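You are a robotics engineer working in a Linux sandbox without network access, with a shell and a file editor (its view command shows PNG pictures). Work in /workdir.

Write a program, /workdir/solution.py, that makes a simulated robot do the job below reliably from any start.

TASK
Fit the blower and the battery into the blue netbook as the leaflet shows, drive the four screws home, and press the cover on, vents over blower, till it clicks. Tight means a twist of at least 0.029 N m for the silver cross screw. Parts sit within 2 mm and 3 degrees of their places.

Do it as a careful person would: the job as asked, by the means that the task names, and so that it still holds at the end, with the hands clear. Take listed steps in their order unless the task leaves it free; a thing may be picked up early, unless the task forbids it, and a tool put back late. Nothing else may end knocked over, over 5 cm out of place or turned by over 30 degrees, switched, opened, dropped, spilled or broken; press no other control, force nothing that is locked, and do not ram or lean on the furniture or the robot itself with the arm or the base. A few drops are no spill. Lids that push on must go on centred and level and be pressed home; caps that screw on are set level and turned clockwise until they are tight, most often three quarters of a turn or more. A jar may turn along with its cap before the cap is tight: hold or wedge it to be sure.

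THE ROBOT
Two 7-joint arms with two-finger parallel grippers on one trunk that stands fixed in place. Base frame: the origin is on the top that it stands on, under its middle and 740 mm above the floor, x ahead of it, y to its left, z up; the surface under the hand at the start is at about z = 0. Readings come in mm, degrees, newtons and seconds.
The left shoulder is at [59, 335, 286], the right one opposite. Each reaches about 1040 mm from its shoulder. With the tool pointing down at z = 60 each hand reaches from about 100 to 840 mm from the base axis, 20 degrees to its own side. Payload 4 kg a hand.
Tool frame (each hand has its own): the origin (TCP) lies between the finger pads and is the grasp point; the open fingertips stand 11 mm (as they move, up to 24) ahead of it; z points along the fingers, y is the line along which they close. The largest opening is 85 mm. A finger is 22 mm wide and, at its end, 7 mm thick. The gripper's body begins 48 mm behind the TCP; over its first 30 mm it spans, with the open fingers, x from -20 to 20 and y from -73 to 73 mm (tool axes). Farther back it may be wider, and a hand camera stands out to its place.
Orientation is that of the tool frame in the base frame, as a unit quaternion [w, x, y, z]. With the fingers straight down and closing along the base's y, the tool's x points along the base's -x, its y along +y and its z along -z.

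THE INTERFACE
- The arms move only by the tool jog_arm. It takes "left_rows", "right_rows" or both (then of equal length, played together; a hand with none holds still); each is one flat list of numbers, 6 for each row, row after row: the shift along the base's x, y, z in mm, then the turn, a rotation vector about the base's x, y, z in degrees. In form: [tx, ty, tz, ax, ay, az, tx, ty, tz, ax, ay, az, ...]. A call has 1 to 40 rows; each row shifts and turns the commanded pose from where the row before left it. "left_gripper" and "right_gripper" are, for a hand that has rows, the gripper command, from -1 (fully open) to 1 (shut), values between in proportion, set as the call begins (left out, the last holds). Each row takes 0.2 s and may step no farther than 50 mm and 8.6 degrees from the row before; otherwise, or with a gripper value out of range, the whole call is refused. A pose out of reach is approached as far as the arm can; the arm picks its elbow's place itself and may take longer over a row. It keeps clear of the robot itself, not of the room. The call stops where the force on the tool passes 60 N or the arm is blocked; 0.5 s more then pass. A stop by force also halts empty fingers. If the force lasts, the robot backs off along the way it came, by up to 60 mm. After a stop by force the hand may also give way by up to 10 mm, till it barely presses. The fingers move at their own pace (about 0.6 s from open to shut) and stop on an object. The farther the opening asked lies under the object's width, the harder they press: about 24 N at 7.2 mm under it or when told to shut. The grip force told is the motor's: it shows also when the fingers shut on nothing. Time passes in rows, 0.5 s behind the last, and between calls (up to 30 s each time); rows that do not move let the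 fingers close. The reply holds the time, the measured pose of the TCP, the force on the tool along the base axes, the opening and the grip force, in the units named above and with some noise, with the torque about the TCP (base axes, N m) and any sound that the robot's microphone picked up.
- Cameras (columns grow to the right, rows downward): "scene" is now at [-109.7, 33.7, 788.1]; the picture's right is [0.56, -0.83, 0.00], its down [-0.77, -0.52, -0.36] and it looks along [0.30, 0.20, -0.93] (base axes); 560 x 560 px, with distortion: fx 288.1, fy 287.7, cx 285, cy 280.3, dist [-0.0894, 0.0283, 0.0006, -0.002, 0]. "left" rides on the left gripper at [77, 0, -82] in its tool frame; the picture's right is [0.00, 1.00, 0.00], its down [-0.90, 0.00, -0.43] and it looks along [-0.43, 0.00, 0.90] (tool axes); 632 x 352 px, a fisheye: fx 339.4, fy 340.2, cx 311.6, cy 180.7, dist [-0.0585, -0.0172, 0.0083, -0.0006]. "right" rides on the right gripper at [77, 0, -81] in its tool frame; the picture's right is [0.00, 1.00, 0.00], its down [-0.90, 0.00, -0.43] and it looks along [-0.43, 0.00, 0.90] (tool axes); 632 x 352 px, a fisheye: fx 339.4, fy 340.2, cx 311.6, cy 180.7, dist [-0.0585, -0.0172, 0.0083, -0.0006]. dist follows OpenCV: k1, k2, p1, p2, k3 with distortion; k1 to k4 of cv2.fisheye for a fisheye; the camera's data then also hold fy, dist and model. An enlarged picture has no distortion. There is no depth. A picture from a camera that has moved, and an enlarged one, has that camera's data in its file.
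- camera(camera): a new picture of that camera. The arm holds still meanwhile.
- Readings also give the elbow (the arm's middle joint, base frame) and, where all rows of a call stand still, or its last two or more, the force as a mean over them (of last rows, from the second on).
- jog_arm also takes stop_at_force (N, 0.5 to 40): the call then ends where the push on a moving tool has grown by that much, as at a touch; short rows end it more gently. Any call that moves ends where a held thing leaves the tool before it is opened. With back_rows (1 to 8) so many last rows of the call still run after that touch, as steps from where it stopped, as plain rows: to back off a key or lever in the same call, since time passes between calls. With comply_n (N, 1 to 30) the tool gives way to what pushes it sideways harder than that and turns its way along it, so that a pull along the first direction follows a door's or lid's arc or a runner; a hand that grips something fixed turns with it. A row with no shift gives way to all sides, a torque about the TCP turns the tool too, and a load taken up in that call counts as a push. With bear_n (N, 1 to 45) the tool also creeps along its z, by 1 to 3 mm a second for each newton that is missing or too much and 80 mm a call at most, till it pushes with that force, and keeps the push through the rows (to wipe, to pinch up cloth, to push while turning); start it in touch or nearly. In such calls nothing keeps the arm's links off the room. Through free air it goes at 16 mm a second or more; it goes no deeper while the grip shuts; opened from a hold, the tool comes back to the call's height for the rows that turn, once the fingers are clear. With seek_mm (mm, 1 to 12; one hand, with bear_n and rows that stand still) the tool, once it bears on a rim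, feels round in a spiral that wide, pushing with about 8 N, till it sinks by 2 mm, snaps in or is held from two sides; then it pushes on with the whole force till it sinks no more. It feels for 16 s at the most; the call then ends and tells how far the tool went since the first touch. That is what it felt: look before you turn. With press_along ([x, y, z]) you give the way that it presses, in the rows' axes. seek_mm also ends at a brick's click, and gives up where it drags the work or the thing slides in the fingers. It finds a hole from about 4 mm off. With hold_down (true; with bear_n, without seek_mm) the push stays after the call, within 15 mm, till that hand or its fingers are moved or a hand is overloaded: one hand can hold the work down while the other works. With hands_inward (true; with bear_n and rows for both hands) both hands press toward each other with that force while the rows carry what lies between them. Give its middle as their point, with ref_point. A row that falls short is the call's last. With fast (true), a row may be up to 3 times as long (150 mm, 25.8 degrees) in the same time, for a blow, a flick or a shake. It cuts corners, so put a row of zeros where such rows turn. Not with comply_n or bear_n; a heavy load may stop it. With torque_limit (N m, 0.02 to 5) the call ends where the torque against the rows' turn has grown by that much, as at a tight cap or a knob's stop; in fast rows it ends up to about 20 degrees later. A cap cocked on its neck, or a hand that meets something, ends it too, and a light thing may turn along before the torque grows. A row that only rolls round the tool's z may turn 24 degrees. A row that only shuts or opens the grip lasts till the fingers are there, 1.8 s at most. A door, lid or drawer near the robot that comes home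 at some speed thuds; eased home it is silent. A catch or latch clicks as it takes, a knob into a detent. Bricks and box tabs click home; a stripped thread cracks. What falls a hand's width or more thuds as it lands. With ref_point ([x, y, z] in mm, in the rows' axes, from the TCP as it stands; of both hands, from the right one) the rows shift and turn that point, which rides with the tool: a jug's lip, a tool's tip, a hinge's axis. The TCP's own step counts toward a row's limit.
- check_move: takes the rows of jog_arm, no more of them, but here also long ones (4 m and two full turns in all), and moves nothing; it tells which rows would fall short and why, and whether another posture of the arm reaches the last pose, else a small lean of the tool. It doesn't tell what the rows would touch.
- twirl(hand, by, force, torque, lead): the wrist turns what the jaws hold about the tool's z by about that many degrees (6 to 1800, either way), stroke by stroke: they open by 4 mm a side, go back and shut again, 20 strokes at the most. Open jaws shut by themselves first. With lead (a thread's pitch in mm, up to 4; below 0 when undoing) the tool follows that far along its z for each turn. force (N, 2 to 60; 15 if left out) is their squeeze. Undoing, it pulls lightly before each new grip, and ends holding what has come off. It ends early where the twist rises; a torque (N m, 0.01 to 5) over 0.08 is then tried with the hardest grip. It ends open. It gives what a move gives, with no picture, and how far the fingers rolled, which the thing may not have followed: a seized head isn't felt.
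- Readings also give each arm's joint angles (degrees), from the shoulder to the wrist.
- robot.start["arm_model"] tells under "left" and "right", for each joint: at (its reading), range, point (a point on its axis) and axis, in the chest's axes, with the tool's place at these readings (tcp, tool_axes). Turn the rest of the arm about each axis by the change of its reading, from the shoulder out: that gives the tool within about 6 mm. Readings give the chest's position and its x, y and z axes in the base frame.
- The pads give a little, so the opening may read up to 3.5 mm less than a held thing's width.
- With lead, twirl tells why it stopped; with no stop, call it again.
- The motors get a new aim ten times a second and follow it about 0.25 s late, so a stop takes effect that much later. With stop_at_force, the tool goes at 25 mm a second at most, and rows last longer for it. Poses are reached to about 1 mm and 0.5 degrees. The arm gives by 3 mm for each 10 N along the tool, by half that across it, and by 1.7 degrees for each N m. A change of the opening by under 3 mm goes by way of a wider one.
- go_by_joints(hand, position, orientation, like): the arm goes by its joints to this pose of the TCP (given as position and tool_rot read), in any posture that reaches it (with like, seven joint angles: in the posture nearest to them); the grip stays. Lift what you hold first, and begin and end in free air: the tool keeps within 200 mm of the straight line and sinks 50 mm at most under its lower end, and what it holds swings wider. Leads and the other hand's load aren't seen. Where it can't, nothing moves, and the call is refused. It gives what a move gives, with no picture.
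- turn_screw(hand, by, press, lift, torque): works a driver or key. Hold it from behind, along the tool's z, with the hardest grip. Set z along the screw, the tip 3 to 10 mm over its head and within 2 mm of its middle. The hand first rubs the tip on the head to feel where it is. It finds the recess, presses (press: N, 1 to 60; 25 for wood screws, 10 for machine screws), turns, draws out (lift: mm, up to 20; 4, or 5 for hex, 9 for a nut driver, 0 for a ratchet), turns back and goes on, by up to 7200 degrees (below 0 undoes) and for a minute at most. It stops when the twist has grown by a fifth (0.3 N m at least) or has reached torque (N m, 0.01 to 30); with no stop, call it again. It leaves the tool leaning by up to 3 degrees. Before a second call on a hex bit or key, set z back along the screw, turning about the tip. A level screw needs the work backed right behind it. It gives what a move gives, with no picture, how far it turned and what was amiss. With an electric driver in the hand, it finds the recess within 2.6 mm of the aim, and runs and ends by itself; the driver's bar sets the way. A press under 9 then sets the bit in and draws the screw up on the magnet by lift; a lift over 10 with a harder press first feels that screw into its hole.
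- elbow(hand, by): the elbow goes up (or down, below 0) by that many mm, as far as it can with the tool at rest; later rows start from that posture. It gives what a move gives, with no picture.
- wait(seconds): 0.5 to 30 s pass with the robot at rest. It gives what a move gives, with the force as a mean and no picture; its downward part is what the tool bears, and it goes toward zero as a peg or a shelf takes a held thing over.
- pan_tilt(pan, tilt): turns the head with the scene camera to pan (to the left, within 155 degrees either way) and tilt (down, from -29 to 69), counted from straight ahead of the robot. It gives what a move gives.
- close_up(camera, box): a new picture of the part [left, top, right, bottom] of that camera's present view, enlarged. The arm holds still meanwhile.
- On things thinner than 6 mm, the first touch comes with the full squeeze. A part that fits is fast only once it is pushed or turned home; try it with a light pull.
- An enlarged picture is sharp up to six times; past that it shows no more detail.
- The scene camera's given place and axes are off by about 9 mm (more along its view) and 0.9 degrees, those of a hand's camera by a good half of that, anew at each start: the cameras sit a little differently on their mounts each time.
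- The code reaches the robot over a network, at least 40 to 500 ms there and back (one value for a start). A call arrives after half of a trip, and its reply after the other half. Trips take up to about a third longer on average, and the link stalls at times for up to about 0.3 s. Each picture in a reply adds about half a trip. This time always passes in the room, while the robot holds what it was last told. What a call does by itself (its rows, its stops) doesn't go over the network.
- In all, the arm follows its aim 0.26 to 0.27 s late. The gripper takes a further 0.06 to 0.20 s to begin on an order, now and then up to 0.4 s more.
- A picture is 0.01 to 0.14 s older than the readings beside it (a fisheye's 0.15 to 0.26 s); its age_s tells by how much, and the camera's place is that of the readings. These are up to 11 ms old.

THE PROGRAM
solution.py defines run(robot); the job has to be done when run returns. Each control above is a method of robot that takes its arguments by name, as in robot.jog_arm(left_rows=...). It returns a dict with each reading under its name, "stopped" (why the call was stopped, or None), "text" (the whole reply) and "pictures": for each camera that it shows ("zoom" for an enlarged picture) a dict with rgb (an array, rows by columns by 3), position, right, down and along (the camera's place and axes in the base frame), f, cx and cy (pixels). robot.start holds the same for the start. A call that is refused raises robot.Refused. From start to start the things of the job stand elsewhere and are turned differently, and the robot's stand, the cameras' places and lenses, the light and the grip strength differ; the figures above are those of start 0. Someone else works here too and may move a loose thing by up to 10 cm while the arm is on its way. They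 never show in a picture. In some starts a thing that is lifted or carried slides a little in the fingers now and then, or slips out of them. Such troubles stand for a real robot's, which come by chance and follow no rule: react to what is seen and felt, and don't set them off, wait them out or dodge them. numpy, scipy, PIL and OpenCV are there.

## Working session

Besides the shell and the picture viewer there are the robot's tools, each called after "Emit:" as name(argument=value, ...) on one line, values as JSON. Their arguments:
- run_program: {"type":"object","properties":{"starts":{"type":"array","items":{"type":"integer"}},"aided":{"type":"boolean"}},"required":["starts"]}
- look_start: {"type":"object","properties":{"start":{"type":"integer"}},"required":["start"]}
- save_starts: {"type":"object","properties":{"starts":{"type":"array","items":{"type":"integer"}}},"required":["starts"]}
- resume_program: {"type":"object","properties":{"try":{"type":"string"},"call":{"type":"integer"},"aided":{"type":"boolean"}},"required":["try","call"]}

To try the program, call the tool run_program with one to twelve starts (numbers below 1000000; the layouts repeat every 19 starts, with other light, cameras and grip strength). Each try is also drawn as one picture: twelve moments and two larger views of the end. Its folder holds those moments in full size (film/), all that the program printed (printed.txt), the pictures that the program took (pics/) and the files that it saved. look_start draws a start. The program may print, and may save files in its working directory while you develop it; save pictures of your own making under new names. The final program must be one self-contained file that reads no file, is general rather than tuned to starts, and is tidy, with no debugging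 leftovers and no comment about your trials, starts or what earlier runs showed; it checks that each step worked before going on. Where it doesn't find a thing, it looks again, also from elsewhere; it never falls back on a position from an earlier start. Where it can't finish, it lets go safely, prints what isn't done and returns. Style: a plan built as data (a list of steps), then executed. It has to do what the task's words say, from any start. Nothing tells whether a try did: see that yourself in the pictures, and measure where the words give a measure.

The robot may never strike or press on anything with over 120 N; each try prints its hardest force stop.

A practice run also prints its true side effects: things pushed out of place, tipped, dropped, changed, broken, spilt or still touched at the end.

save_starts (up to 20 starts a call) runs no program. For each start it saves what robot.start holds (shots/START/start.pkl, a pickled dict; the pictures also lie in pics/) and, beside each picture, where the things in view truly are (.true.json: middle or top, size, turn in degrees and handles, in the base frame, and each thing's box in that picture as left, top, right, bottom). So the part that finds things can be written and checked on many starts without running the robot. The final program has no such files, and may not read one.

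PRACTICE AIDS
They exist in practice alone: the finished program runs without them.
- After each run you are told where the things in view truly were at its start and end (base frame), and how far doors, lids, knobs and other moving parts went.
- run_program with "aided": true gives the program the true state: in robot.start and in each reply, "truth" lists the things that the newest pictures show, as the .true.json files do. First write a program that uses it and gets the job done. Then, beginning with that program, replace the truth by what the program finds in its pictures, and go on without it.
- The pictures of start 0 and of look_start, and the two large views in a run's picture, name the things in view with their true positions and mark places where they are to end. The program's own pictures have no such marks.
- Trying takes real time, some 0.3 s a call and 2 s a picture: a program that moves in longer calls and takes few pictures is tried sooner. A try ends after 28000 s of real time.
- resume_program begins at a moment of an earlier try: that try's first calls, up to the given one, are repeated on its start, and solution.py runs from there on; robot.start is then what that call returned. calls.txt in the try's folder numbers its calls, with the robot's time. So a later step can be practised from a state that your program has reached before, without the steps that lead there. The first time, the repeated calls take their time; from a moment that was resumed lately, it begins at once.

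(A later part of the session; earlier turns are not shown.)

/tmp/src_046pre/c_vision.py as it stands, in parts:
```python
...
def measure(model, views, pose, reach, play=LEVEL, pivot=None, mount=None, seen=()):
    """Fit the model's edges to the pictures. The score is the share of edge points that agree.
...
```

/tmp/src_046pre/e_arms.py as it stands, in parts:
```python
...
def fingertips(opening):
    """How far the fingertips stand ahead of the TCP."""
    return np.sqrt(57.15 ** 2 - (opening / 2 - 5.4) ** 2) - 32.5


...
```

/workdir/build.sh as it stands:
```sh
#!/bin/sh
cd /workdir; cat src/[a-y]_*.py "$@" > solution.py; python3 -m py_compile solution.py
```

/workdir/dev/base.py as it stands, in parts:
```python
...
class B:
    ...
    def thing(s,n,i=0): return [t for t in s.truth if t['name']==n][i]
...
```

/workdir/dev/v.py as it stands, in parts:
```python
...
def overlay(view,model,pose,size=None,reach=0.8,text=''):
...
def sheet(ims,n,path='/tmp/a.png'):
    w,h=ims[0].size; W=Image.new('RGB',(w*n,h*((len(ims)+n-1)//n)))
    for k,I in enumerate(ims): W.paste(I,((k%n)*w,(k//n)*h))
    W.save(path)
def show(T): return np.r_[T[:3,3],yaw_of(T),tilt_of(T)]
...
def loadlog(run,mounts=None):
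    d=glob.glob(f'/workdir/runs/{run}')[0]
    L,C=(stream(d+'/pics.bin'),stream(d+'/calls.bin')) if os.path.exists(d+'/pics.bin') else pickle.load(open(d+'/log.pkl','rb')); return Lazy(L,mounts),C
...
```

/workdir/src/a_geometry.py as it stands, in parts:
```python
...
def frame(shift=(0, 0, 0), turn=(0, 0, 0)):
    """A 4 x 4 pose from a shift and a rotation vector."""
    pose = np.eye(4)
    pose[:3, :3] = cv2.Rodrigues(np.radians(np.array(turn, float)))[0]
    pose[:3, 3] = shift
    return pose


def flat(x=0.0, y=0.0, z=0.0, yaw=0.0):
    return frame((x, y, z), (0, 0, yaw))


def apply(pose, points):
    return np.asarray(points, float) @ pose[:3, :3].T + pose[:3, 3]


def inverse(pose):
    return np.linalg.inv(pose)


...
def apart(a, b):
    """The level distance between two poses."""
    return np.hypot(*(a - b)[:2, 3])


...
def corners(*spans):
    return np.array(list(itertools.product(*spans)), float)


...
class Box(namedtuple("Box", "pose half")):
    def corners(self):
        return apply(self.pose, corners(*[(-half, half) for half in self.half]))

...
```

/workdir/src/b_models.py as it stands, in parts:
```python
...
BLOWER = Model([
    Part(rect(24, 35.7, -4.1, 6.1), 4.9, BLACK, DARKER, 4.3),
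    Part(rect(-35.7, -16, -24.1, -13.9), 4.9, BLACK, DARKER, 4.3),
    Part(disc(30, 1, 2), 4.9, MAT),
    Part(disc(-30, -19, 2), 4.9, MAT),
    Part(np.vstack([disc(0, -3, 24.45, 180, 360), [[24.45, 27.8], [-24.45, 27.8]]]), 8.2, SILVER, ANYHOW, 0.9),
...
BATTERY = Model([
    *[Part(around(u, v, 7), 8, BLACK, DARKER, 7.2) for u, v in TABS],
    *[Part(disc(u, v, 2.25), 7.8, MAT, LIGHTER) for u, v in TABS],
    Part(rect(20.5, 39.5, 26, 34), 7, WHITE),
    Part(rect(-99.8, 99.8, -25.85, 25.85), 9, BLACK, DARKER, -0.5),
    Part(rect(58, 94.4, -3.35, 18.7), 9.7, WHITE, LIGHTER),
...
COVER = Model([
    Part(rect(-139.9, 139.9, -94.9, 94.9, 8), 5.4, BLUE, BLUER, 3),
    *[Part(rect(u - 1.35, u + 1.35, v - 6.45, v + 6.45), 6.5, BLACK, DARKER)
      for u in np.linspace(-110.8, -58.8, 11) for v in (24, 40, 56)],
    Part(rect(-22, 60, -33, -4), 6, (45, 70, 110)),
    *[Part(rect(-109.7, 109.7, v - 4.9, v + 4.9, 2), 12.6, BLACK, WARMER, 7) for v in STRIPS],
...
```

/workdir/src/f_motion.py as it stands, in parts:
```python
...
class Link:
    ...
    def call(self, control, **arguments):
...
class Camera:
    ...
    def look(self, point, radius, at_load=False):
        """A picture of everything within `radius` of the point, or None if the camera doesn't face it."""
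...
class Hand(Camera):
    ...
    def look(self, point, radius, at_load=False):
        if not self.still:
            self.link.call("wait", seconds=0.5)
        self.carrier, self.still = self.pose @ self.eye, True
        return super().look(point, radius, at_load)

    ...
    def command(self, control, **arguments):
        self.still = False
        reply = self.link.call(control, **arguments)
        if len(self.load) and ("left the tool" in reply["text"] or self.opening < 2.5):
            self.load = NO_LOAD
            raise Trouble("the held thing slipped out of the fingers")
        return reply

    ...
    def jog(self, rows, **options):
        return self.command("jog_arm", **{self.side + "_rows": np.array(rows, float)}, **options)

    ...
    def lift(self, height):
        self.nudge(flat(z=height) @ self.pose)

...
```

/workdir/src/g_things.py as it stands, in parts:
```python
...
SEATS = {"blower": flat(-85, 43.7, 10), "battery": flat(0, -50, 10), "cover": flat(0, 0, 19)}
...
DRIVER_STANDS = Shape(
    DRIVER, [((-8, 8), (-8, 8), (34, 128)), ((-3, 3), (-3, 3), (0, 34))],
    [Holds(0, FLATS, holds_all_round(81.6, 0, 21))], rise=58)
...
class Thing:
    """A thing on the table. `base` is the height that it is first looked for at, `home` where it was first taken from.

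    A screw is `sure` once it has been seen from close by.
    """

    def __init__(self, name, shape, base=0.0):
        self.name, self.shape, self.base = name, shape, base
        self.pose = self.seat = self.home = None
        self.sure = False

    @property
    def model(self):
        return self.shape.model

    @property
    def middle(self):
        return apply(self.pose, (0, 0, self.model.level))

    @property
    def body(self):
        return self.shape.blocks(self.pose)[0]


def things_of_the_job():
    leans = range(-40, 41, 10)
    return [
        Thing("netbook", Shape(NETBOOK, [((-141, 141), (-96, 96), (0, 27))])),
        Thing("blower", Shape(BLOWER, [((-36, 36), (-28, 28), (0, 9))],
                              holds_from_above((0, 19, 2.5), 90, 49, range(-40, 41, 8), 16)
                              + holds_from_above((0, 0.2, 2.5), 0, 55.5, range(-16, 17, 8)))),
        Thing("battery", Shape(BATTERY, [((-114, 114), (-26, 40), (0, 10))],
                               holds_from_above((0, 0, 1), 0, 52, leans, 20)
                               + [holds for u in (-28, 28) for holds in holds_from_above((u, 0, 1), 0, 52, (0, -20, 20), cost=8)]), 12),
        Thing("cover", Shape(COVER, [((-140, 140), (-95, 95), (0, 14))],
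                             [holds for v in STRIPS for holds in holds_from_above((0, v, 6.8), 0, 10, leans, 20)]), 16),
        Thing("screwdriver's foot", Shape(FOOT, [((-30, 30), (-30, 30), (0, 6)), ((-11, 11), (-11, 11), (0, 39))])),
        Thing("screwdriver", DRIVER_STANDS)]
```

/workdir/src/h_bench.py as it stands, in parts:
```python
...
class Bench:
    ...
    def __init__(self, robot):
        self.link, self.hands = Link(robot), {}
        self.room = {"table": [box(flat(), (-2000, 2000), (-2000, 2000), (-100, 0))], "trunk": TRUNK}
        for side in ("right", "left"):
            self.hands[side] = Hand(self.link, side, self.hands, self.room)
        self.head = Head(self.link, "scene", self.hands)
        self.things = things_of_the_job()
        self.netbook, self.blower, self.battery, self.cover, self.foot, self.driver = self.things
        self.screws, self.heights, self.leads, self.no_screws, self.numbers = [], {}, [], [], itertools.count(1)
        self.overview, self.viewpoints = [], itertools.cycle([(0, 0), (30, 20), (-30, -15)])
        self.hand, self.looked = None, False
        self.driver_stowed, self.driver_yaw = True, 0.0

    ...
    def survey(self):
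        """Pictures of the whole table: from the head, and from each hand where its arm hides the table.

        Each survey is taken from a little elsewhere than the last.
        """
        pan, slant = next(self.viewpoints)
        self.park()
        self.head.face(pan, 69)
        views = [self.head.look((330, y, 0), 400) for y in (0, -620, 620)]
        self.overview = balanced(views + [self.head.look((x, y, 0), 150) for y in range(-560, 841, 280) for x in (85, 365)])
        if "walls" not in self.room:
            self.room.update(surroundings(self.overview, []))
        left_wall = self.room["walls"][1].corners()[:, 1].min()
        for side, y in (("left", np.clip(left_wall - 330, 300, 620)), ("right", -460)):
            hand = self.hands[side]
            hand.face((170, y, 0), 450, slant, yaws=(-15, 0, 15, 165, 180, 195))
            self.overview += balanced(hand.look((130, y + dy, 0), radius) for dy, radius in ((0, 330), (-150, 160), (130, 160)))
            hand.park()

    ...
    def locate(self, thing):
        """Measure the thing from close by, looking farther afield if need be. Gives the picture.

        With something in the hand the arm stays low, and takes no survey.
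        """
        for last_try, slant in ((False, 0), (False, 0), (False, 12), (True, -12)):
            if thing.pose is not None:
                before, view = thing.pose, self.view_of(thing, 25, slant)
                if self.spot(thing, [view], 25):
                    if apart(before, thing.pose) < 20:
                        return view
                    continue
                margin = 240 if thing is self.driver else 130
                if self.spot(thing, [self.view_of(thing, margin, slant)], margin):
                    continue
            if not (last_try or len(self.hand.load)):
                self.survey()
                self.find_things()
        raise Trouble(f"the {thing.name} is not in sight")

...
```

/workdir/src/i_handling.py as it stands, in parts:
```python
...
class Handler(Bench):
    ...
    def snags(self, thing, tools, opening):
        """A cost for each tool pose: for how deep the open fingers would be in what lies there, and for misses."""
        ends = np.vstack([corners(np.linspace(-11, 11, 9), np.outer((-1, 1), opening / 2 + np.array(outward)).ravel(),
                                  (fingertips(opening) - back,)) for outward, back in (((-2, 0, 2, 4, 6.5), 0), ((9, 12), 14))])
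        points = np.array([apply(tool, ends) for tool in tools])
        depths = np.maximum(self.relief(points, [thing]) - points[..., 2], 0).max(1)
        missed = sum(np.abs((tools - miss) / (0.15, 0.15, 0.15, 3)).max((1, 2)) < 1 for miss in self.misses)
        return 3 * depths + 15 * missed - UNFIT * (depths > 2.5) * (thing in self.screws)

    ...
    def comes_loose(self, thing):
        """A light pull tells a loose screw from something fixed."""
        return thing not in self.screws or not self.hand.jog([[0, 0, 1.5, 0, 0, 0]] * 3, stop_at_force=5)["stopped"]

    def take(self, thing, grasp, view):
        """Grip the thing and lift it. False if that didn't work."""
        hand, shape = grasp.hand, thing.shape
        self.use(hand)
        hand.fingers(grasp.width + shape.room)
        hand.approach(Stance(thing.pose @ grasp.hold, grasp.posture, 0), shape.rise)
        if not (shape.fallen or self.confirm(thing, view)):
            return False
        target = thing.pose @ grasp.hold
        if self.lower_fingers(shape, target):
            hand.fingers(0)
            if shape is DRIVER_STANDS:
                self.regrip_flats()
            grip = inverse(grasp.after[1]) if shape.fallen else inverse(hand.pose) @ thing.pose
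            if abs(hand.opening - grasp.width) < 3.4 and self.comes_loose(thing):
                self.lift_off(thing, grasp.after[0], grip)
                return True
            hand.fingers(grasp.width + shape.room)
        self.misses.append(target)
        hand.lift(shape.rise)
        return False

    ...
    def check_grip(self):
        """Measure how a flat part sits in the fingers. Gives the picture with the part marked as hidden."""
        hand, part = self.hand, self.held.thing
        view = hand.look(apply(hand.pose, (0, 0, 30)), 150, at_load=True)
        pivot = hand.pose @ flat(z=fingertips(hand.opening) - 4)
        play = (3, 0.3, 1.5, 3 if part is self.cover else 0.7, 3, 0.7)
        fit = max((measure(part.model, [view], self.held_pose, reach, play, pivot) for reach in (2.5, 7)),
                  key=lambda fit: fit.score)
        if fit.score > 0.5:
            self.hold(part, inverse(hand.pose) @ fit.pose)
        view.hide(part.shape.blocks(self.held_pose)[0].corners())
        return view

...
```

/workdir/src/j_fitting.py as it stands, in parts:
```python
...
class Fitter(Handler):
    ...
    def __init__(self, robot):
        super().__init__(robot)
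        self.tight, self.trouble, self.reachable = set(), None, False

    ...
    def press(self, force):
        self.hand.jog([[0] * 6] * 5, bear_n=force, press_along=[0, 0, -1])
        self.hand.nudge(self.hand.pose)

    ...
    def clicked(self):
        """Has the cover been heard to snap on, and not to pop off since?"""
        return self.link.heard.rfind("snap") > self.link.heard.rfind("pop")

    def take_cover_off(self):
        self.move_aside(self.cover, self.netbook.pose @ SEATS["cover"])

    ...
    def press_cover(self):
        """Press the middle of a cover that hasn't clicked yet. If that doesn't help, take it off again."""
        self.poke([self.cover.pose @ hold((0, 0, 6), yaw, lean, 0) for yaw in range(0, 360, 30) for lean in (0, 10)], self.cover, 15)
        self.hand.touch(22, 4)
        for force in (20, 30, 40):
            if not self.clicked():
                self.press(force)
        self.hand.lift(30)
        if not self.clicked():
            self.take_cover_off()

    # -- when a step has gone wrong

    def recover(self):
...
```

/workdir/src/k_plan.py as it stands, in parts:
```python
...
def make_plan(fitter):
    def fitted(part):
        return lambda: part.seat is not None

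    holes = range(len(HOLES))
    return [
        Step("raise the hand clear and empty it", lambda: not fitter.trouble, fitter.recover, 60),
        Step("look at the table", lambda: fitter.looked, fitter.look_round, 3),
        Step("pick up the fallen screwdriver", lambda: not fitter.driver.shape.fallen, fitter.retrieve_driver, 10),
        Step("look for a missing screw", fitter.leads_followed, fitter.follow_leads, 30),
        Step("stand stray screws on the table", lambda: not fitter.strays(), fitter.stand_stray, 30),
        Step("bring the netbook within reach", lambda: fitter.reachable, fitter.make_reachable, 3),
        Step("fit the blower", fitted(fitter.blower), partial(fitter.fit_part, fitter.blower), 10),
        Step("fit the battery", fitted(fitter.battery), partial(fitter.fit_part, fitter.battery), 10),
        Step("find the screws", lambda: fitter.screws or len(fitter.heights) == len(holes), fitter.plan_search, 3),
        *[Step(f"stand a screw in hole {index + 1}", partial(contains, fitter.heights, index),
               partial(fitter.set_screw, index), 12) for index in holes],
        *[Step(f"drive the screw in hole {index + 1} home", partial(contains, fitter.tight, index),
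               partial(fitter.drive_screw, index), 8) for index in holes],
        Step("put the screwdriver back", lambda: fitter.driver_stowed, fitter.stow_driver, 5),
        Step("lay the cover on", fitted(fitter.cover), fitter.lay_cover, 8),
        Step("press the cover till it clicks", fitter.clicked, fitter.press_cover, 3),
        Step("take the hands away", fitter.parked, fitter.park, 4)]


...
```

View /tmp/a.png

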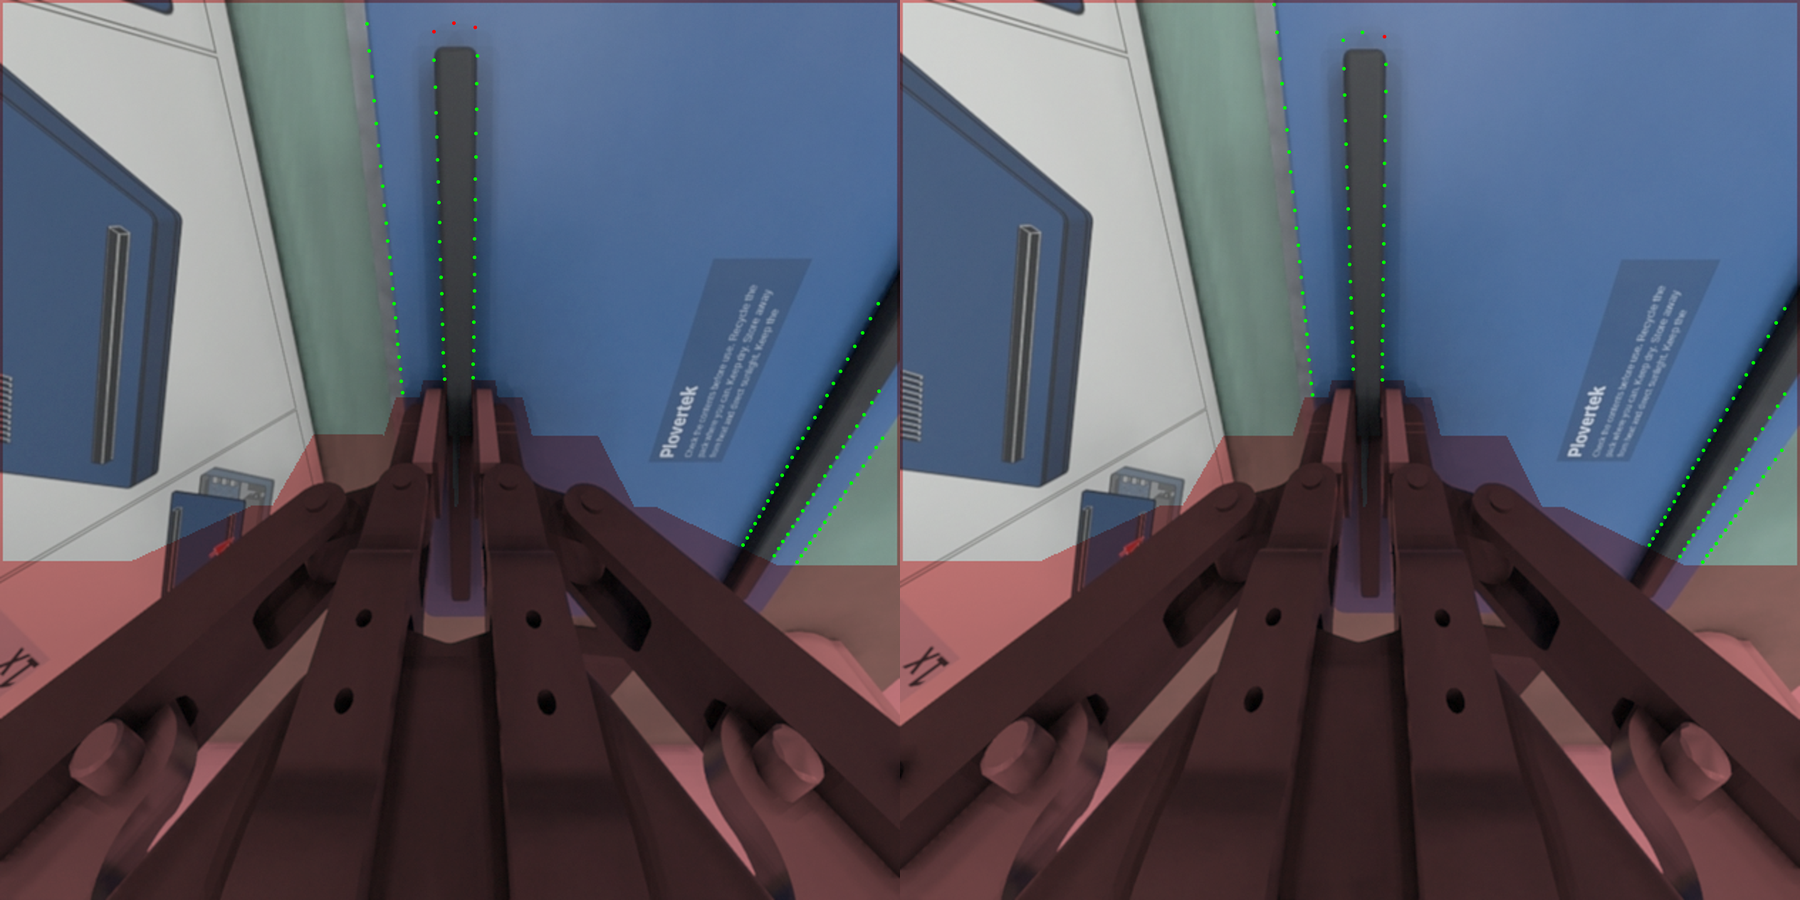

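```bash
cd /workdir; cp -r src /tmp/src_046; python3 - <<'E'
import re
def sub(f,a,b):
    s=open('src/'+f).read(); assert s.count(a)==1,(f,a,s.count(a)); open('src/'+f,'w').write(s.replace(a,b))
sub('f_motion.py','''            self.link.call("wait", seconds=0.5)''','''            self.command("wait", seconds=0.5)''')
sub('i_handling.py','''        """A cost for each tool pose: for how deep the open fingers would be in what lies there, and for misses."""
        ends = np.vstack([corners(np.linspace(-11, 11, 9), np.outer((-1, 1), opening / 2 + np.array(outward)).ravel(),
                                  (fingertips(opening) - back,)) for outward, back in (((-2, 0, 2, 4, 6.5), 0), ((9, 12), 14))])
''','''        """A cost for each tool pose: for misses, and for how deep the fingers would be in other things as they shut."""
        zones = [(11, (-2, 0, 2, 4, 6.5), 0), (11, (9, 12), 14)] + [(12.5, (-4, -6), 0)] * (thing.name in SEATS)
        ends = np.vstack([corners(np.linspace(-half, half, 9), np.outer((-1, 1), opening / 2 + np.array(outward)).ravel(),
                                  (fingertips(opening) - back,)) for half, outward, back in zones])
''')
sub('i_handling.py','''        """A light pull tells a loose screw from something fixed."""
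        return thing not in self.screws or not self.hand.jog([[0, 0, 1.5, 0, 0, 0]] * 3, stop_at_force=5)["stopped"]
''','''        """A light pull tells whether the fingers have caught more than the thing."""
        return (thing.shape is DRIVER_STANDS
                or not self.hand.jog([[0, 0, 1.5, 0, 0, 0]] * 4, stop_at_force=thing.weight + 3)["stopped"])
''')
sub('i_handling.py','''abs(hand.opening - grasp.width) < 3.4 and''','''abs(hand.opening - grasp.width) < (3.4 if shape.fallen else 2) and''')
sub('i_handling.py','''        view = hand.look(apply(hand.pose, (0, 0, 30)), 150, at_load=True)
''','''        view = hand.look(apply(hand.pose, (part.model.radius / 3, 0, 30)), 150, at_load=True)
''')
sub('i_handling.py','''        fit = max((measure(part.model, [view], self.held_pose, reach, play, pivot) for reach in (2.5, 7)),
                  key=lambda fit: fit.score)
''','''        fit = max((measure(part.model, [view], hand.pose @ flat(slide) @ self.held.grip, reach, play, pivot)
                   for slide, reach in ((0, 2.5), (0, 7), (-4.5, 2.5), (4.5, 2.5))), key=lambda fit: fit.score)
''')
sub('g_things.py','''    A screw is `sure` once it has been seen from close by.
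    """

    def __init__(self, name, shape, base=0.0):
        self.name, self.shape, self.base = name, shape, base
''','''    `weight` is in newtons. A screw is `sure` once it has been seen from close by.
    """

    def __init__(self, name, shape, base=0.0, weight=0.0):
        self.name, self.shape, self.base, self.weight = name, shape, base, weight
''')
sub('g_things.py','''cost=8)]), 12),''','''cost=8)]),
              base=12, weight=2),''')
sub('g_things.py','''leans, 20)]), 16),''','''leans, 20)]),
              base=16, weight=1),''')
sub('g_things.py','''Thing("screwdriver", DRIVER_STANDS)]''','''Thing("screwdriver", DRIVER_STANDS, weight=0.6)]''')
sub('j_fitting.py','''self.tight, self.trouble, self.reachable = set(), None, False''','''self.tight, self.trouble, self.reachable, self.pressed = set(), None, False, False''')
sub('j_fitting.py','''        """Press the middle of a cover that hasn't clicked yet. If that doesn't help, take it off again."""''',
'''        """Press the middle of the cover home. If it doesn't click, take it off again."""''')
sub('j_fitting.py','''        for force in (20, 30, 40):
            if not self.clicked():
                self.press(force)
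        self.hand.lift(30)
        if not self.clicked():
            self.take_cover_off()
''','''        for force in (20, 30, 40):
            self.press(force)
            if self.clicked():
                break
        self.hand.lift(30)
        self.pressed = self.clicked()
        if not self.pressed:
            self.take_cover_off()
''')
sub('k_plan.py','''fitter.clicked, fitter.press_cover, 3)''','''lambda: fitter.pressed and fitter.clicked(), fitter.press_cover, 4)''')
sub('h_bench.py','''        self.overview, self.viewpoints = [], itertools.cycle([(0, 0), (30, 20), (-30, -15)])''',
'''        self.overview, self.viewpoints = [], [(0, 0), (30, 20), (-30, -15)] * 3''')
sub('h_bench.py','''        pan, slant = next(self.viewpoints)''','''        pan, slant = self.viewpoints.pop(0)''')
sub('h_bench.py','''            if not (last_try or len(self.hand.load)):''','''            if self.viewpoints and not (last_try or len(self.hand.load)):''')
E
cat > dev/w3.py <<'E'
from v import *
import glob
for d in sorted(glob.glob('/workdir/runs/04[56]_*')):
    V,C=loadlog(d.split('/')[-1])
    for i,e in enumerate(V.L):
        if 'check_grip' in e['tag'] and e.get('held') and e['opening']>3:
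            v=V[i]; name=v.held[0]; M={'blower':BLOWER,'battery':BATTERY,'cover':COVER}[name]
            pivot=v.tool@flat(z=fingertips(v.opening)-4); play=(3,0.3,1.5,3 if name=='cover' else 0.7,3,0.7)
            fits=[measure(M,[v],v.tool@flat(s)@v.held[1],r,play,pivot) for s,r in ((0,2.5),(0,7),(-4.5,2.5),(4.5,2.5))]
            old=max(fits[:2],key=lambda f:f.score); new=max(fits,key=lambda f:f.score)
            print(d[-12:],i,name,[(round((inverse(v.tool)@f.pose-v.held[1])[0,3],1),round(f.score,2)) for f in fits],'<<<<' if apart(old.pose,new.pose)>0.7 else '')
E
cd dev; python3 w3.py | sed 's/np.float64//g'
```

```text
045_start101 35 blower [((0.3), (0.91)), ((0.3), (0.91)), ((-5.8), (0.32)), ((0.4), (0.91))] 
045_start101 39 battery [((-0.1), (0.82)), ((-0.1), (0.84)), ((-4.5), (0.58)), ((2.3), (0.65))] 
045_start101 923 cover [((0.0), (0.98)), ((0.0), (0.98)), ((-5.2), (0.92)), ((5.2), (0.98))] Traceback (most recent call last):
  File "/workdir/dev/w3.py", line 4, in <module>
    V,C=loadlog(d.split('/')[-1])
        ~~~~~~~^^^^^^^^^^^^^^^^^^
  File "/workdir/dev/v.py", line 46, in loadlog
    L,C=(stream(d+'/pics.bin'),stream(d+'/calls.bin')) if os.path.exists(d+'/pics.bin') else pickle.load(open(d+'/log.pkl','rb')); return Lazy(L,mounts),C
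                                                                                                         ~~~~^^^^^^^^^^^^^^^^^^^
FileNotFoundError: [Errno 2] No such file or directory: '/workdir/runs/045_start102/log.pkl'
```

```bash
cd /workdir/dev; sed -i "s#    V,C=loadlog(d.split#    if not os.path.exists(d+'/pics.bin'): continue\n    V,C=loadlog(d.split#" w3.py; python3 w3.py | sed 's/np.float64//g; s/[()]//g'; df -h /workdir | tail -1
```

```text
046_start120 35 blower [0.8, 0.95, 0.8, 0.95, -5.8, 0.37, 0.8, 0.95] 
046_start120 39 battery [-0.4, 0.82, -0.4, 0.83, -6.0, 0.56, 2.6, 0.6] 
046_start120 165 cover [0.5, 0.98, 0.5, 0.98, -4.7, 0.93, 5.7, 0.98] 
046_start121 33 blower [-0.9, 0.93, -0.9, 0.93, -0.9, 0.93, 5.5, 0.27] 
046_start121 37 battery [-0.4, 0.74, -0.4, 0.74, -5.1, 0.52, 2.9, 0.55] 
046_start121 136 cover [-0.7, 0.97, -0.7, 0.97, -0.8, 0.97, 3.8, 0.97] <<<<
046_start122 36 blower [0.4, 0.81, 0.4, 0.81, -5.9, 0.36, 4.6, 0.59] 
046_start123 32 blower [0.1, 0.89, 0.1, 0.89, -5.0, 0.3, 0.1, 0.89] 
046_start123 36 battery [0.0, 0.71, -0.0, 0.71, -4.6, 0.5, 4.1, 0.5] 
046_start123 160 cover [-0.5, 0.94, -0.5, 0.94, -4.5, 0.97, 4.0, 0.95] <<<<
046_start123 165 cover [0.4, 0.94, 0.4, 0.94, 0.3, 0.94, 3.8, 0.93] 
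046_start123 169 cover [-1.5, 0.96, -0.2, 0.94, -4.4, 0.97, 4.3, 0.95] <<<<
046_start124 28 blower [0.1, 0.94, 0.1, 0.94, -0.2, 0.89, 0.2, 0.95] 
046_start124 32 battery [-0.2, 0.89, -0.2, 0.89, -4.7, 0.63, 2.8, 0.71] 
046_start124 150 cover [0.3, 0.98, 0.3, 0.98, -4.9, 0.93, 5.5, 0.95] 
046_start125 30 blower [0.2, 0.94, 0.2, 0.94, -0.6, 0.73, 0.3, 0.94] 
046_start125 34 battery [-0.2, 0.9, -0.2, 0.89, -4.8, 0.65, 2.6, 0.74] 
046_start125 151 cover [-0.2, 0.97, -0.2, 0.97, -5.4, 0.92, 5.0, 0.97] 
046_start126 28 blower [-0.5, 0.95, -0.5, 0.95, -3.5, 0.66, 3.3, 0.63] 
046_start126 32 battery [0.3, 0.87, 0.4, 0.85, -8.9, 0.66, 4.8, 0.67] 
046_start126 161 cover [-1.1, 0.45, -1.1, 0.45, -1.2, 0.43, -0.6, 0.48] 
046_start127 40 blower [0.3, 0.95, 0.3, 0.95, -0.2, 0.9, 3.5, 0.26] 
046_start127 44 battery [0.2, 0.92, 0.2, 0.92, -6.5, 0.64, 6.8, 0.73] 
046_start127 143 cover [0.4, 0.98, 0.4, 0.98, -4.8, 0.94, 5.6, 0.98] 
046_start128 28 blower [-0.4, 0.9, -0.4, 0.9, -4.5, 0.62, 5.6, 0.28] 
046_start128 32 battery [-0.5, 0.89, -0.5, 0.88, -7.2, 0.67, 6.8, 0.73] 
046_start128 136 cover [0.4, 0.97, 0.4, 0.97, 0.4, 0.97, 3.7, 0.95] 
046_start129 35 blower [0.1, 0.93, 0.1, 0.93, 0.1, 0.93, 2.0, 0.29] 
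046_start129 39 battery [0.2, 0.84, 0.2, 0.84, -4.1, 0.59, 5.1, 0.58] 
046_start129 181 cover [1.1, 0.97, 1.0, 0.97, -0.2, 0.97, 4.2, 0.97] 
/dev/vda        252G   11G   71G  14% /
```

```bash
cd /workdir/dev; cat > w2.py <<'E'
from v import *
V,C=loadlog('046_start126')
v=V[161]; pose=v.tool@v.held[1]
pivot=v.tool@flat(z=fingertips(v.opening)-4)
ims=[overlay(v,COVER,pose,900)]
best=None
for sw in range(-6,7,2):
  for roll in (-4,-2,0,2,4):
    p=pivot@frame(turn=(roll,sw,0))@inverse(pivot)@pose
    f=measure(COVER,[v],p,2.5,(3,0.3,1.5,3,3,0.7),pivot)
    if best is None or f.score>best.score: best=f; print(sw,roll,show(f.pose),f.score)
print(show(pose))
ims.append(overlay(v,COVER,best.pose,900))
sheet(ims,2)
E
python3 w2.py
```

```text
-6 -4 [284.79 213.28  45.67 -89.65   2.83] 0.9700598802395209
-4 -4 [284.85 208.29  45.59 -89.68   2.81] 0.9719101123595506
-2 -4 [284.97 203.46  45.43 -89.76   2.75] 0.9788359788359788
[286.21 202.98  49.07 -90.14   0.24]
```

View /tmp/a.png

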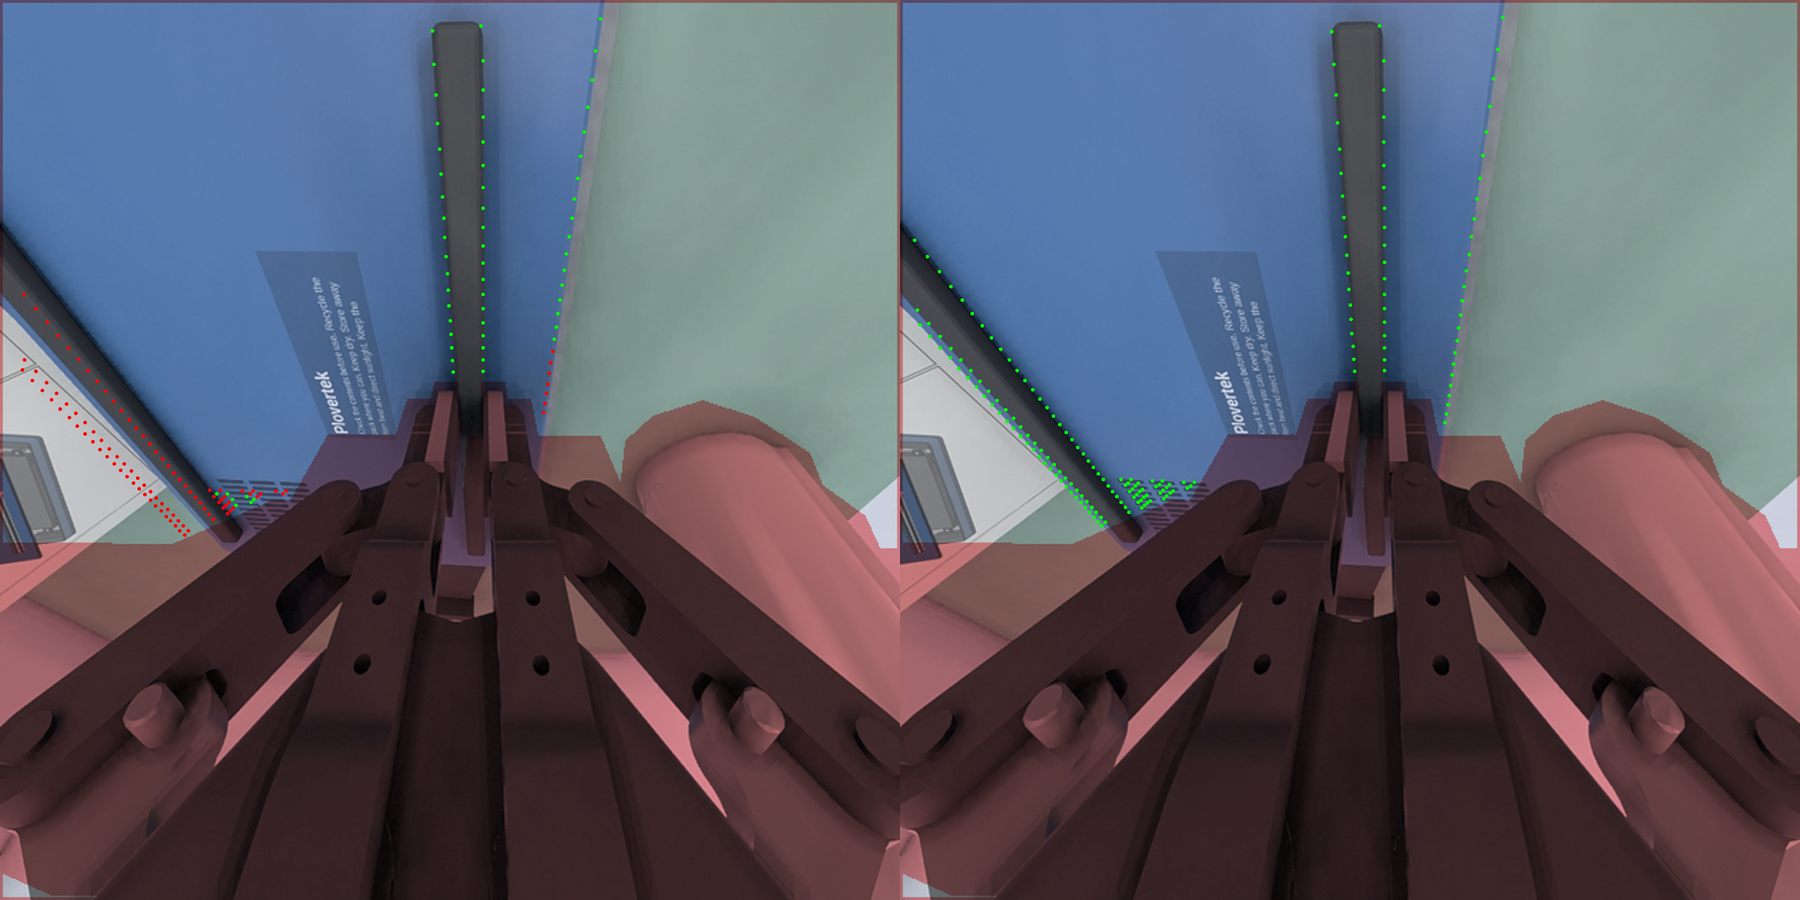

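```bash
cd /workdir; python3 - <<'E'
def sub(f,a,b):
    s=open('src/'+f).read(); assert s.count(a)==1,(f,a,s.count(a)); open('src/'+f,'w').write(s.replace(a,b))
sub('i_handling.py','''        play = (3, 0.3, 1.5, 3 if part is self.cover else 0.7, 3, 0.7)
        fit = max((measure(part.model, [view], hand.pose @ flat(slide) @ self.held.grip, reach, play, pivot)
                   for slide, reach in ((0, 2.5), (0, 7), (-4.5, 2.5), (4.5, 2.5))), key=lambda fit: fit.score)
''','''        sag, droops = (3, (0, -3, 3)) if part is self.cover else (0.7, (0,))
        starts = [(pivot @ frame((slide, 0, 0), (droop, 0, 0)) @ inverse(pivot) @ self.held_pose, reach)
                  for droop in droops for slide, reach in ((0, 2.5), (0, 7), (-4.5, 2.5), (4.5, 2.5))]
        fit = max((measure(part.model, [view], start, reach, (3, 0.3, 1.5, sag, 3, 0.7), pivot) for start, reach in starts),
                  key=lambda fit: fit.score)
''')
E
cat dev/r.py | head -40; grep -n "STEP" runs/046_start122/trace.txt | head -6 | cut -c1-70; sed -n 95,99p runs/046_start122/calls.txt
```

```text
def _run(robot):
    f=Fitter(robot); FIT[0]=f; TAG[0]='x'
    rng=np.random.default_rng(int(abs(robot.start['right_position'][0]*10+robot.start['left_position'][1]*1000)))
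    f.look_round()
    try: f.fit_part(f.battery)
    except Trouble as e: say('TROUBLE',e); f.recover()
    def truths(word): return [t for t in TRUTH[0] if t['name']==word]
    seen=[]
    def drop(thing,place,height,word):
        h=f.hand; f.carry(place); f.hold_at(flat(z=height)@place@frame(turn=(*rng.normal(size=2)*4,0)),2)
        at=f.held_pose; h.fingers(h.opening+12); f.held=None; h.lift(40)
        if thing in f.screws: f.screws.remove(thing)
        h.face(at[:3,3]*(1,1,0),380); h.look(at[:3,3]*(1,1,0),260)
        T=[t for t in truths(word) if all(length(np.subtract(t['centre'][:2],s))>3 for s in seen+[s.pose[:2,3] for s in f.screws])]
        if not T: say('DROP',word,'not seen'); return
        t=min(T,key=lambda t:length(t['centre'][:2]-at[:2,3])); c=np.array(t['centre']); seen.append(c[:2])
        say('DROP',word,'from',show(at),'netbook uv',apply(inverse(f.netbook.pose),at[:3,3]).round()[:2],'->',apply(inverse(f.netbook.pose),c).round(),'moved',round(length(c[:2]-at[:2,3])),'tilt',t['tilt'])
        TAG[0]='drop'
        if thing is f.driver:
            h.face(c,170); h.look(c,90); h.face(c,260,30); h.look(c,90)
        else:
            h.face(c,170); h.look(c,21); p=c+(*rng.uniform(-30,30,2),0); h.face(p,170); h.look(p,45)
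        TAG[0]='x'
    for k in range(4):
        try:
            if k<2: place=f.netbook.pose@flat(rng.uniform(-110,110),rng.uniform(-65,0),19)
            else: place=f.netbook.pose@flat(rng.uniform(-100,100),-140 if k==2 else -100,0); place=f.free_place(f.screws[0],lambda p:True) if f.screws else place
            f.pick_screw(place); drop(f.held.thing,place,(25,50,25,70)[k],'silver cross screw')
        except Exception as e: say('TROUBLE',repr(e)); f.held=None; f.hand.fingers(30); f.recover()
    try:
        f.take_driver(1)
        place=f.netbook.pose@flat(rng.uniform(-110,110),rng.uniform(-65,0),19) if rng.random()<0.6 else flat(*f.foot.pose[:2,3],0)@flat(-60,30)
        drop(f.driver,place,rng.uniform(25,60),'green cross screwdriver')
    except Exception as e: say('TROUBLE',repr(e))
1:[0 p0 t0] STEP 0 look at the table | screws [] {}
28:[57 p26 t87] STEP 1 bring the netbook within reach | screws [('ST',
33:[57 p26 t87] STEP 2 fit the blower | screws [('ST', 195.5, -365.5, 
60:[95 p34 t207] STEP 3 raise the hand clear and empty it | screws [('
62:[97 p34 t210] STEP 4 fit the blower | screws [('ST', 195.5, -365.5,
100:[136 p44 t283] STEP 5 raise the hand clear and empty it | screws [
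95 207.0 s go_by_joints
96 208.5 s jog_arm
97 209.9 s go_by_joints
98 216.4 s go_by_joints
99 217.7 s wait
```

```bash
cd /workdir; echo "RESUME=('046_start122',4); LIMIT=4" > dev/r.py; ./build.sh dev/hooks.py dev/r.py
```

```text
(no output)
```

Emit:
resume_program(try="046_start122", call=97, aided=true)

```text
start 122: the program ran to its end; ended at 464 s after 121 calls; force stops 0; side effects: none; picture: runs/047_start122/film.png
truly, at the start (base frame, mm): netbook blower middle [319.0, -76.0, 4.0], turned -86.0 degrees; flat netbook battery middle [288.0, 90.0, 17.0], turned -2.0 degrees; silver cross screw middle [33.0, -94.0, 6.0], turned 172.0 degrees; silver cross screw middle [419.0, -93.0, 6.0], turned 48.0 degrees; silver cross screw middle [21.0, 171.0, 6.0], turned 132.0 degrees; silver cross screw middle [147.0, 111.0, 6.0], turned -129.0 degrees; blue netbook cover middle [212.0, 687.0, 23.0], turned 86.0 degrees; green cross screwdriver middle [485.0, -5.0, 70.0], turned -120.0 degrees; leaflet middle [567.0, 350.0, 133.0], turned -101.0 degrees; battery rest middle [287.0, 83.0, 6.0], turned -2.0 degrees; screwdriver foot middle [484.0, -5.0, 20.0], turned -120.0 degrees; screw rail middle [200.0, -35.0, 9.0], turned -90.0 degrees; blue netbook middle [285.0, 300.0, 13.0], turned -90.0 degrees; new case fan middle [220.0, -200.0, 5.0], turned -90.0 degrees
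truly, at the end (base frame, mm): netbook blower middle [328.0, 384.0, 14.0], turned -90.0 degrees; flat netbook battery middle [242.0, 299.0, 15.0], turned -90.0 degrees; silver cross screw middle [419.0, -93.0, 6.0], turned 48.0 degrees; silver cross screw middle [268.0, 359.0, 21.0], turned 141.0 degrees; silver cross screw middle [224.0, 406.0, 21.0], turned 160.0 degrees; blue netbook cover middle [212.0, 687.0, 23.0], turned 86.0 degrees; blue netbook middle [285.0, 299.0, 13.0], turned -90.0 degrees; leaflet middle [567.0, 350.0, 133.0], turned -101.0 degrees; battery rest middle [287.0, 83.0, 6.0], turned -2.0 degrees; green cross screwdriver middle [485.0, -5.0, 70.0], turned -120.0 degrees; screwdriver foot middle [484.0, -5.0, 20.0], turned -120.0 degrees; screw rail middle [200.0, -35.0, 9.0], turned -90.0 degrees
```

```bash
cd /workdir; grep -v "screw_heads" runs/047_start122/trace.txt | cut -c1-200 | head -50; grep -n "lay the cover" runs/046_start123/trace.txt runs/046_start126/trace.txt | cut -c1-100
```

```text
[0 p0 t0] STEP 0 fit the blower | screws [('ST', 195.5, -365.5, 0.0), ('ST', 195.8, -386.8, 0.0), ('ST', 147.6, 111.2, 0.0), ('ST', 416.8, -93.0, 0.0), ('ST', 33.2, -94.2, 0.0), ('ST', 21.5, 172.5, 0.
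[0 p0 t0]   best_grasp blower -> Grasp(left [0.0, 16.0, 25.2, -90.0, 8.0] [-13.0, 29.0, 0.0, 143.0, 87.0, -2.0, -74.0] 19)
[3 p1 t218]   search BLOWER [p0] -> Fit([329.0, 385.0, 14.8, -90.2, 7.8] 0.96 0.95)
[3 p1 t218]   best_grasp blower -> Grasp(left [0.0, 16.0, 25.2, -90.0, 8.0] [-14.0, 30.0, 0.0, 135.0, -10.0, 15.0, 24.0] 12)
[4 p1 t221]   jog {'left_gripper': -0.47887323943661975} [298.1, 438.4, 94.1, -59.9, 170.2] j3,7 [-1.0, 115.0] open 62.5 [-0.3, 0.4, 0.1] [0.03, 0.0, 0.02] 
[7 p2 t228]   fit_lying BLOWER [p0 p1] -> Fit([329.0, 385.2, 14.3, -90.3, 8.3] 0.89 0.95)
[7 p2 t228]   measure BLOWER [p1] -> Fit([329.0, 385.2, 14.3, -90.3, 8.3] 0.79 0.94)
[9 p2 t233]   lower_fingers None [348.4, 385.9, 37.0, -0.3, 177.9] -> True
[10 p2 t235]   jog {'left_gripper': 1.0} [348.3, 385.6, 38.7, -0.3, 178.0] j3,7 [1.0, 22.0] open 49.0 [-1.0, -0.8, 3.8] [0.0, 0.04, -0.03] 
[11 p2 t236]   hold blower [-19.3, -0.3, 24.4, 90.0, 171.9] -> None
[12 p2 t238]   take blower -> True
[15 p3 t241]   measure BLOWER [p2] -> Fit([329.3, 386.2, 39.6, -90.7, 0.8] 0.95 0.68)
[15 p3 t241]   measure BLOWER [p2] -> Fit([329.3, 386.2, 39.6, -90.7, 0.8] 0.95 0.68)
[15 p3 t241]   measure BLOWER [p2] -> Fit([326.7, 386.2, 38.0, -90.7, 3.7] 0.69 0.70)
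[15 p3 t241]   measure BLOWER [p2] -> Fit([329.3, 386.2, 39.7, -90.7, 0.8] 0.95 0.68)
[15 p3 t241]   hold blower [-19.0, -0.4, 25.0, 90.2, 171.4] -> None
[15 p3 t241]   measure NETBOOK [p2] -> Fit([285.2, 300.7, 0.0, -90.1, 0.0] 0.77 0.47)
[17 p3 t249]   feel [329.1, 385.6, 10.0, -90.1, 0.0] 10 -> -0.53
[18 p3 t251]   jog {'bear_n': 8, 'press_along': [0, 0, -1]} [329.2, 385.5, 9.2, -90.0, 0.2] j3,7 [-6.0, 43.0] open 49.0 [-0.2, 0.2, 6.7] [-0.13, 0.13, -0.05] 
[20 p3 t253]   jog {'left_gripper': -0.36150234741784026} [344.1, 385.3, 36.8, 0.3, 171.4] j3,7 [-6.0, 43.0] open 57.3 [-0.3, 0.5, 0.1] [-0.01, -0.01, -0.01] 
[24 p4 t263]   search BLOWER [p3] -> Fit([328.6, 385.0, 9.3, -90.4, 0.0] 0.98 0.95)
[24 p4 t263]   measure NETBOOK [p3] -> Fit([284.9, 299.9, 0.0, -90.3, 0.0] 0.95 0.19)
[24 p4 t263]   sits blower -> True
[24 p4 t263] STEP 1 fit the battery | screws [('ST', 195.5, -365.5, 0.0), ('ST', 195.8, -386.8, 0.0), ('ST', 147.6, 111.2, 0.0), ('ST', 416.8, -93.0, 0.0), ('ST', 33.2, -94.2, 0.0), ('ST', 21.5, 172.5
[24 p4 t263]   best_grasp battery -> Grasp(right [-0.0, 0.0, 21.8, 0.0, 0.0] [61.0, 43.0, 0.0, 101.0, -0.0, 37.0, 116.0] 16)
[31 p5 t279]   search BATTERY [p4] -> Fit([287.7, 83.9, 12.0, -2.3, 0.0] 0.89 0.95)
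[31 p5 t279]   best_grasp battery -> Grasp(right [0.0, 0.0, 21.8, 0.0, 0.0] [61.0, 43.0, 0.0, 101.0, -0.0, 37.0, 117.0] 22)
[31 p5 t279]   best_grasp battery -> Grasp(right [0.0, 0.0, 21.8, 0.0, 0.0] [61.0, 43.0, 0.0, 101.0, -0.0, 37.0, 117.0] 22)
[32 p5 t283]   jog {'right_gripper': -0.5492957746478873} [287.2, 144.3, 160.1, -90.0, 169.9] j3,7 [1.0, -157.0] open 66.0 [-0.5, -0.3, -0.6] [-0.04, 0.0, 0.0] 
[35 p6 t299]   fit_lying BATTERY [p4 p5] -> Fit([287.8, 83.7, 12.0, -2.3, 0.0] 0.91 0.95)
[35 p6 t299]   measure BATTERY [p5] -> Fit([287.8, 83.7, 12.0, -2.3, 0.0] 0.92 0.89)
[37 p6 t304]   lower_fingers None [287.8, 83.7, 33.8, 177.7, 180.0] -> True
[38 p6 t306]   jog {'right_gripper': 1.0} [287.7, 83.8, 33.6, 177.7, 179.6] j3,7 [-3.0, 113.0] open 52.2 [-0.3, -0.4, 0.9] [-0.01, -0.02, 0.01] 
[39 p6 t308]   hold battery [0.0, 0.1, 21.6, -180.0, 179.6] -> None
[40 p6 t309]   take battery -> True
[46 p7 t320]   measure BATTERY [p6] -> Fit([234.9, 300.6, 38.9, -90.3, 0.4] 0.73 0.57)
[46 p7 t320]   measure BATTERY [p6] -> Fit([234.9, 300.5, 38.9, -90.3, 0.5] 0.73 0.57)
[46 p7 t320]   measure BATTERY [p6] -> Fit([234.8, 294.3, 39.1, -90.3, 0.1] 0.52 0.54)
[46 p7 t320]   measure BATTERY [p6] -> Fit([234.8, 305.7, 40.8, -90.3, 1.3] 0.61 0.55)
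[46 p7 t320]   hold battery [0.5, 0.3, 22.4, 180.0, 179.2] -> None
[46 p7 t320]   measure NETBOOK [p6] -> Fit([284.8, 299.3, 0.0, -90.1, 0.0] 0.96 0.44)
[48 p7 t327]   feel [234.8, 299.4, 10.0, -90.1, 0.0] 10 -> -0.05
[49 p7 t329]   jog {'bear_n': 8, 'press_along': [0, 0, -1]} [235.4, 300.0, 9.0, -90.1, 0.4] j3,7 [1.0, 16.0] open 52.2 [1.3, -2.6, 5.6] [0.42, -0.18, 0.07] 
[51 p7 t331]   jog {'right_gripper': -0.43661971830985924} [236.1, 299.8, 32.2, 89.8, 179.5] j3,7 [1.0, 16.0] open 61.3 [2.1, -0.1, 0.4] [0.01, -0.01, 0.04] 
[55 p8 t336]   search BATTERY [p7] -> Fit([235.0, 300.1, 9.0, -90.1, 0.0] 0.79 0.95)
[55 p8 t336]   measure NETBOOK [p7] -> Fit([285.1, 299.5, 0.0, -90.1, 0.0] 0.96 0.63)
[55 p8 t336]   sits battery -> True
[55 p8 t336] STEP 2 stand a screw in hole 1 | screws [('ST', 195.5, -365.5, 0.0), ('ST', 195.8, -386.8, 0.0), ('ST', 147.6, 111.2, 0.0), ('ST', 416.8, -93.0, 0.0), ('ST', 33.2, -94.2, 0.0), ('ST', 21.
[55 p8 t336]   best_grasp screw 3 -> Grasp(right [-5.1, 0.0, 32.2, 180.0, 10.0] [73.0, 42.0, 0.0, 103.0, -15.0, 38.0, -60.0] 25)
[55 p8 t340]    TRUE mini computer lid [265.0, -370.0, 63.0] -90.0 0 (first)
runs/046_start123/trace.txt:834:[868 p152 t1853] STEP 17 lay the cover on | screws [] {0: 22.0, 1: 2
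runs/046_start123/trace.txt:867:[920 p162 t1971] STEP 19 lay the cover on | screws [] {0: 22.0, 1: 2
runs/046_start126/trace.txt:895:[945 p153 t1925] STEP 17 lay the cover on | screws [] {0: 22.4, 1: 2
```

```bash
cd /workdir; rm -f runs/047_start122/pics.bin; ./build.sh dev/hooks.py; free -m
```

```text
               total        used        free      shared  buff/cache   available
Mem:            3984         371        3498          13         365        3613
Swap:              0           0           0
```

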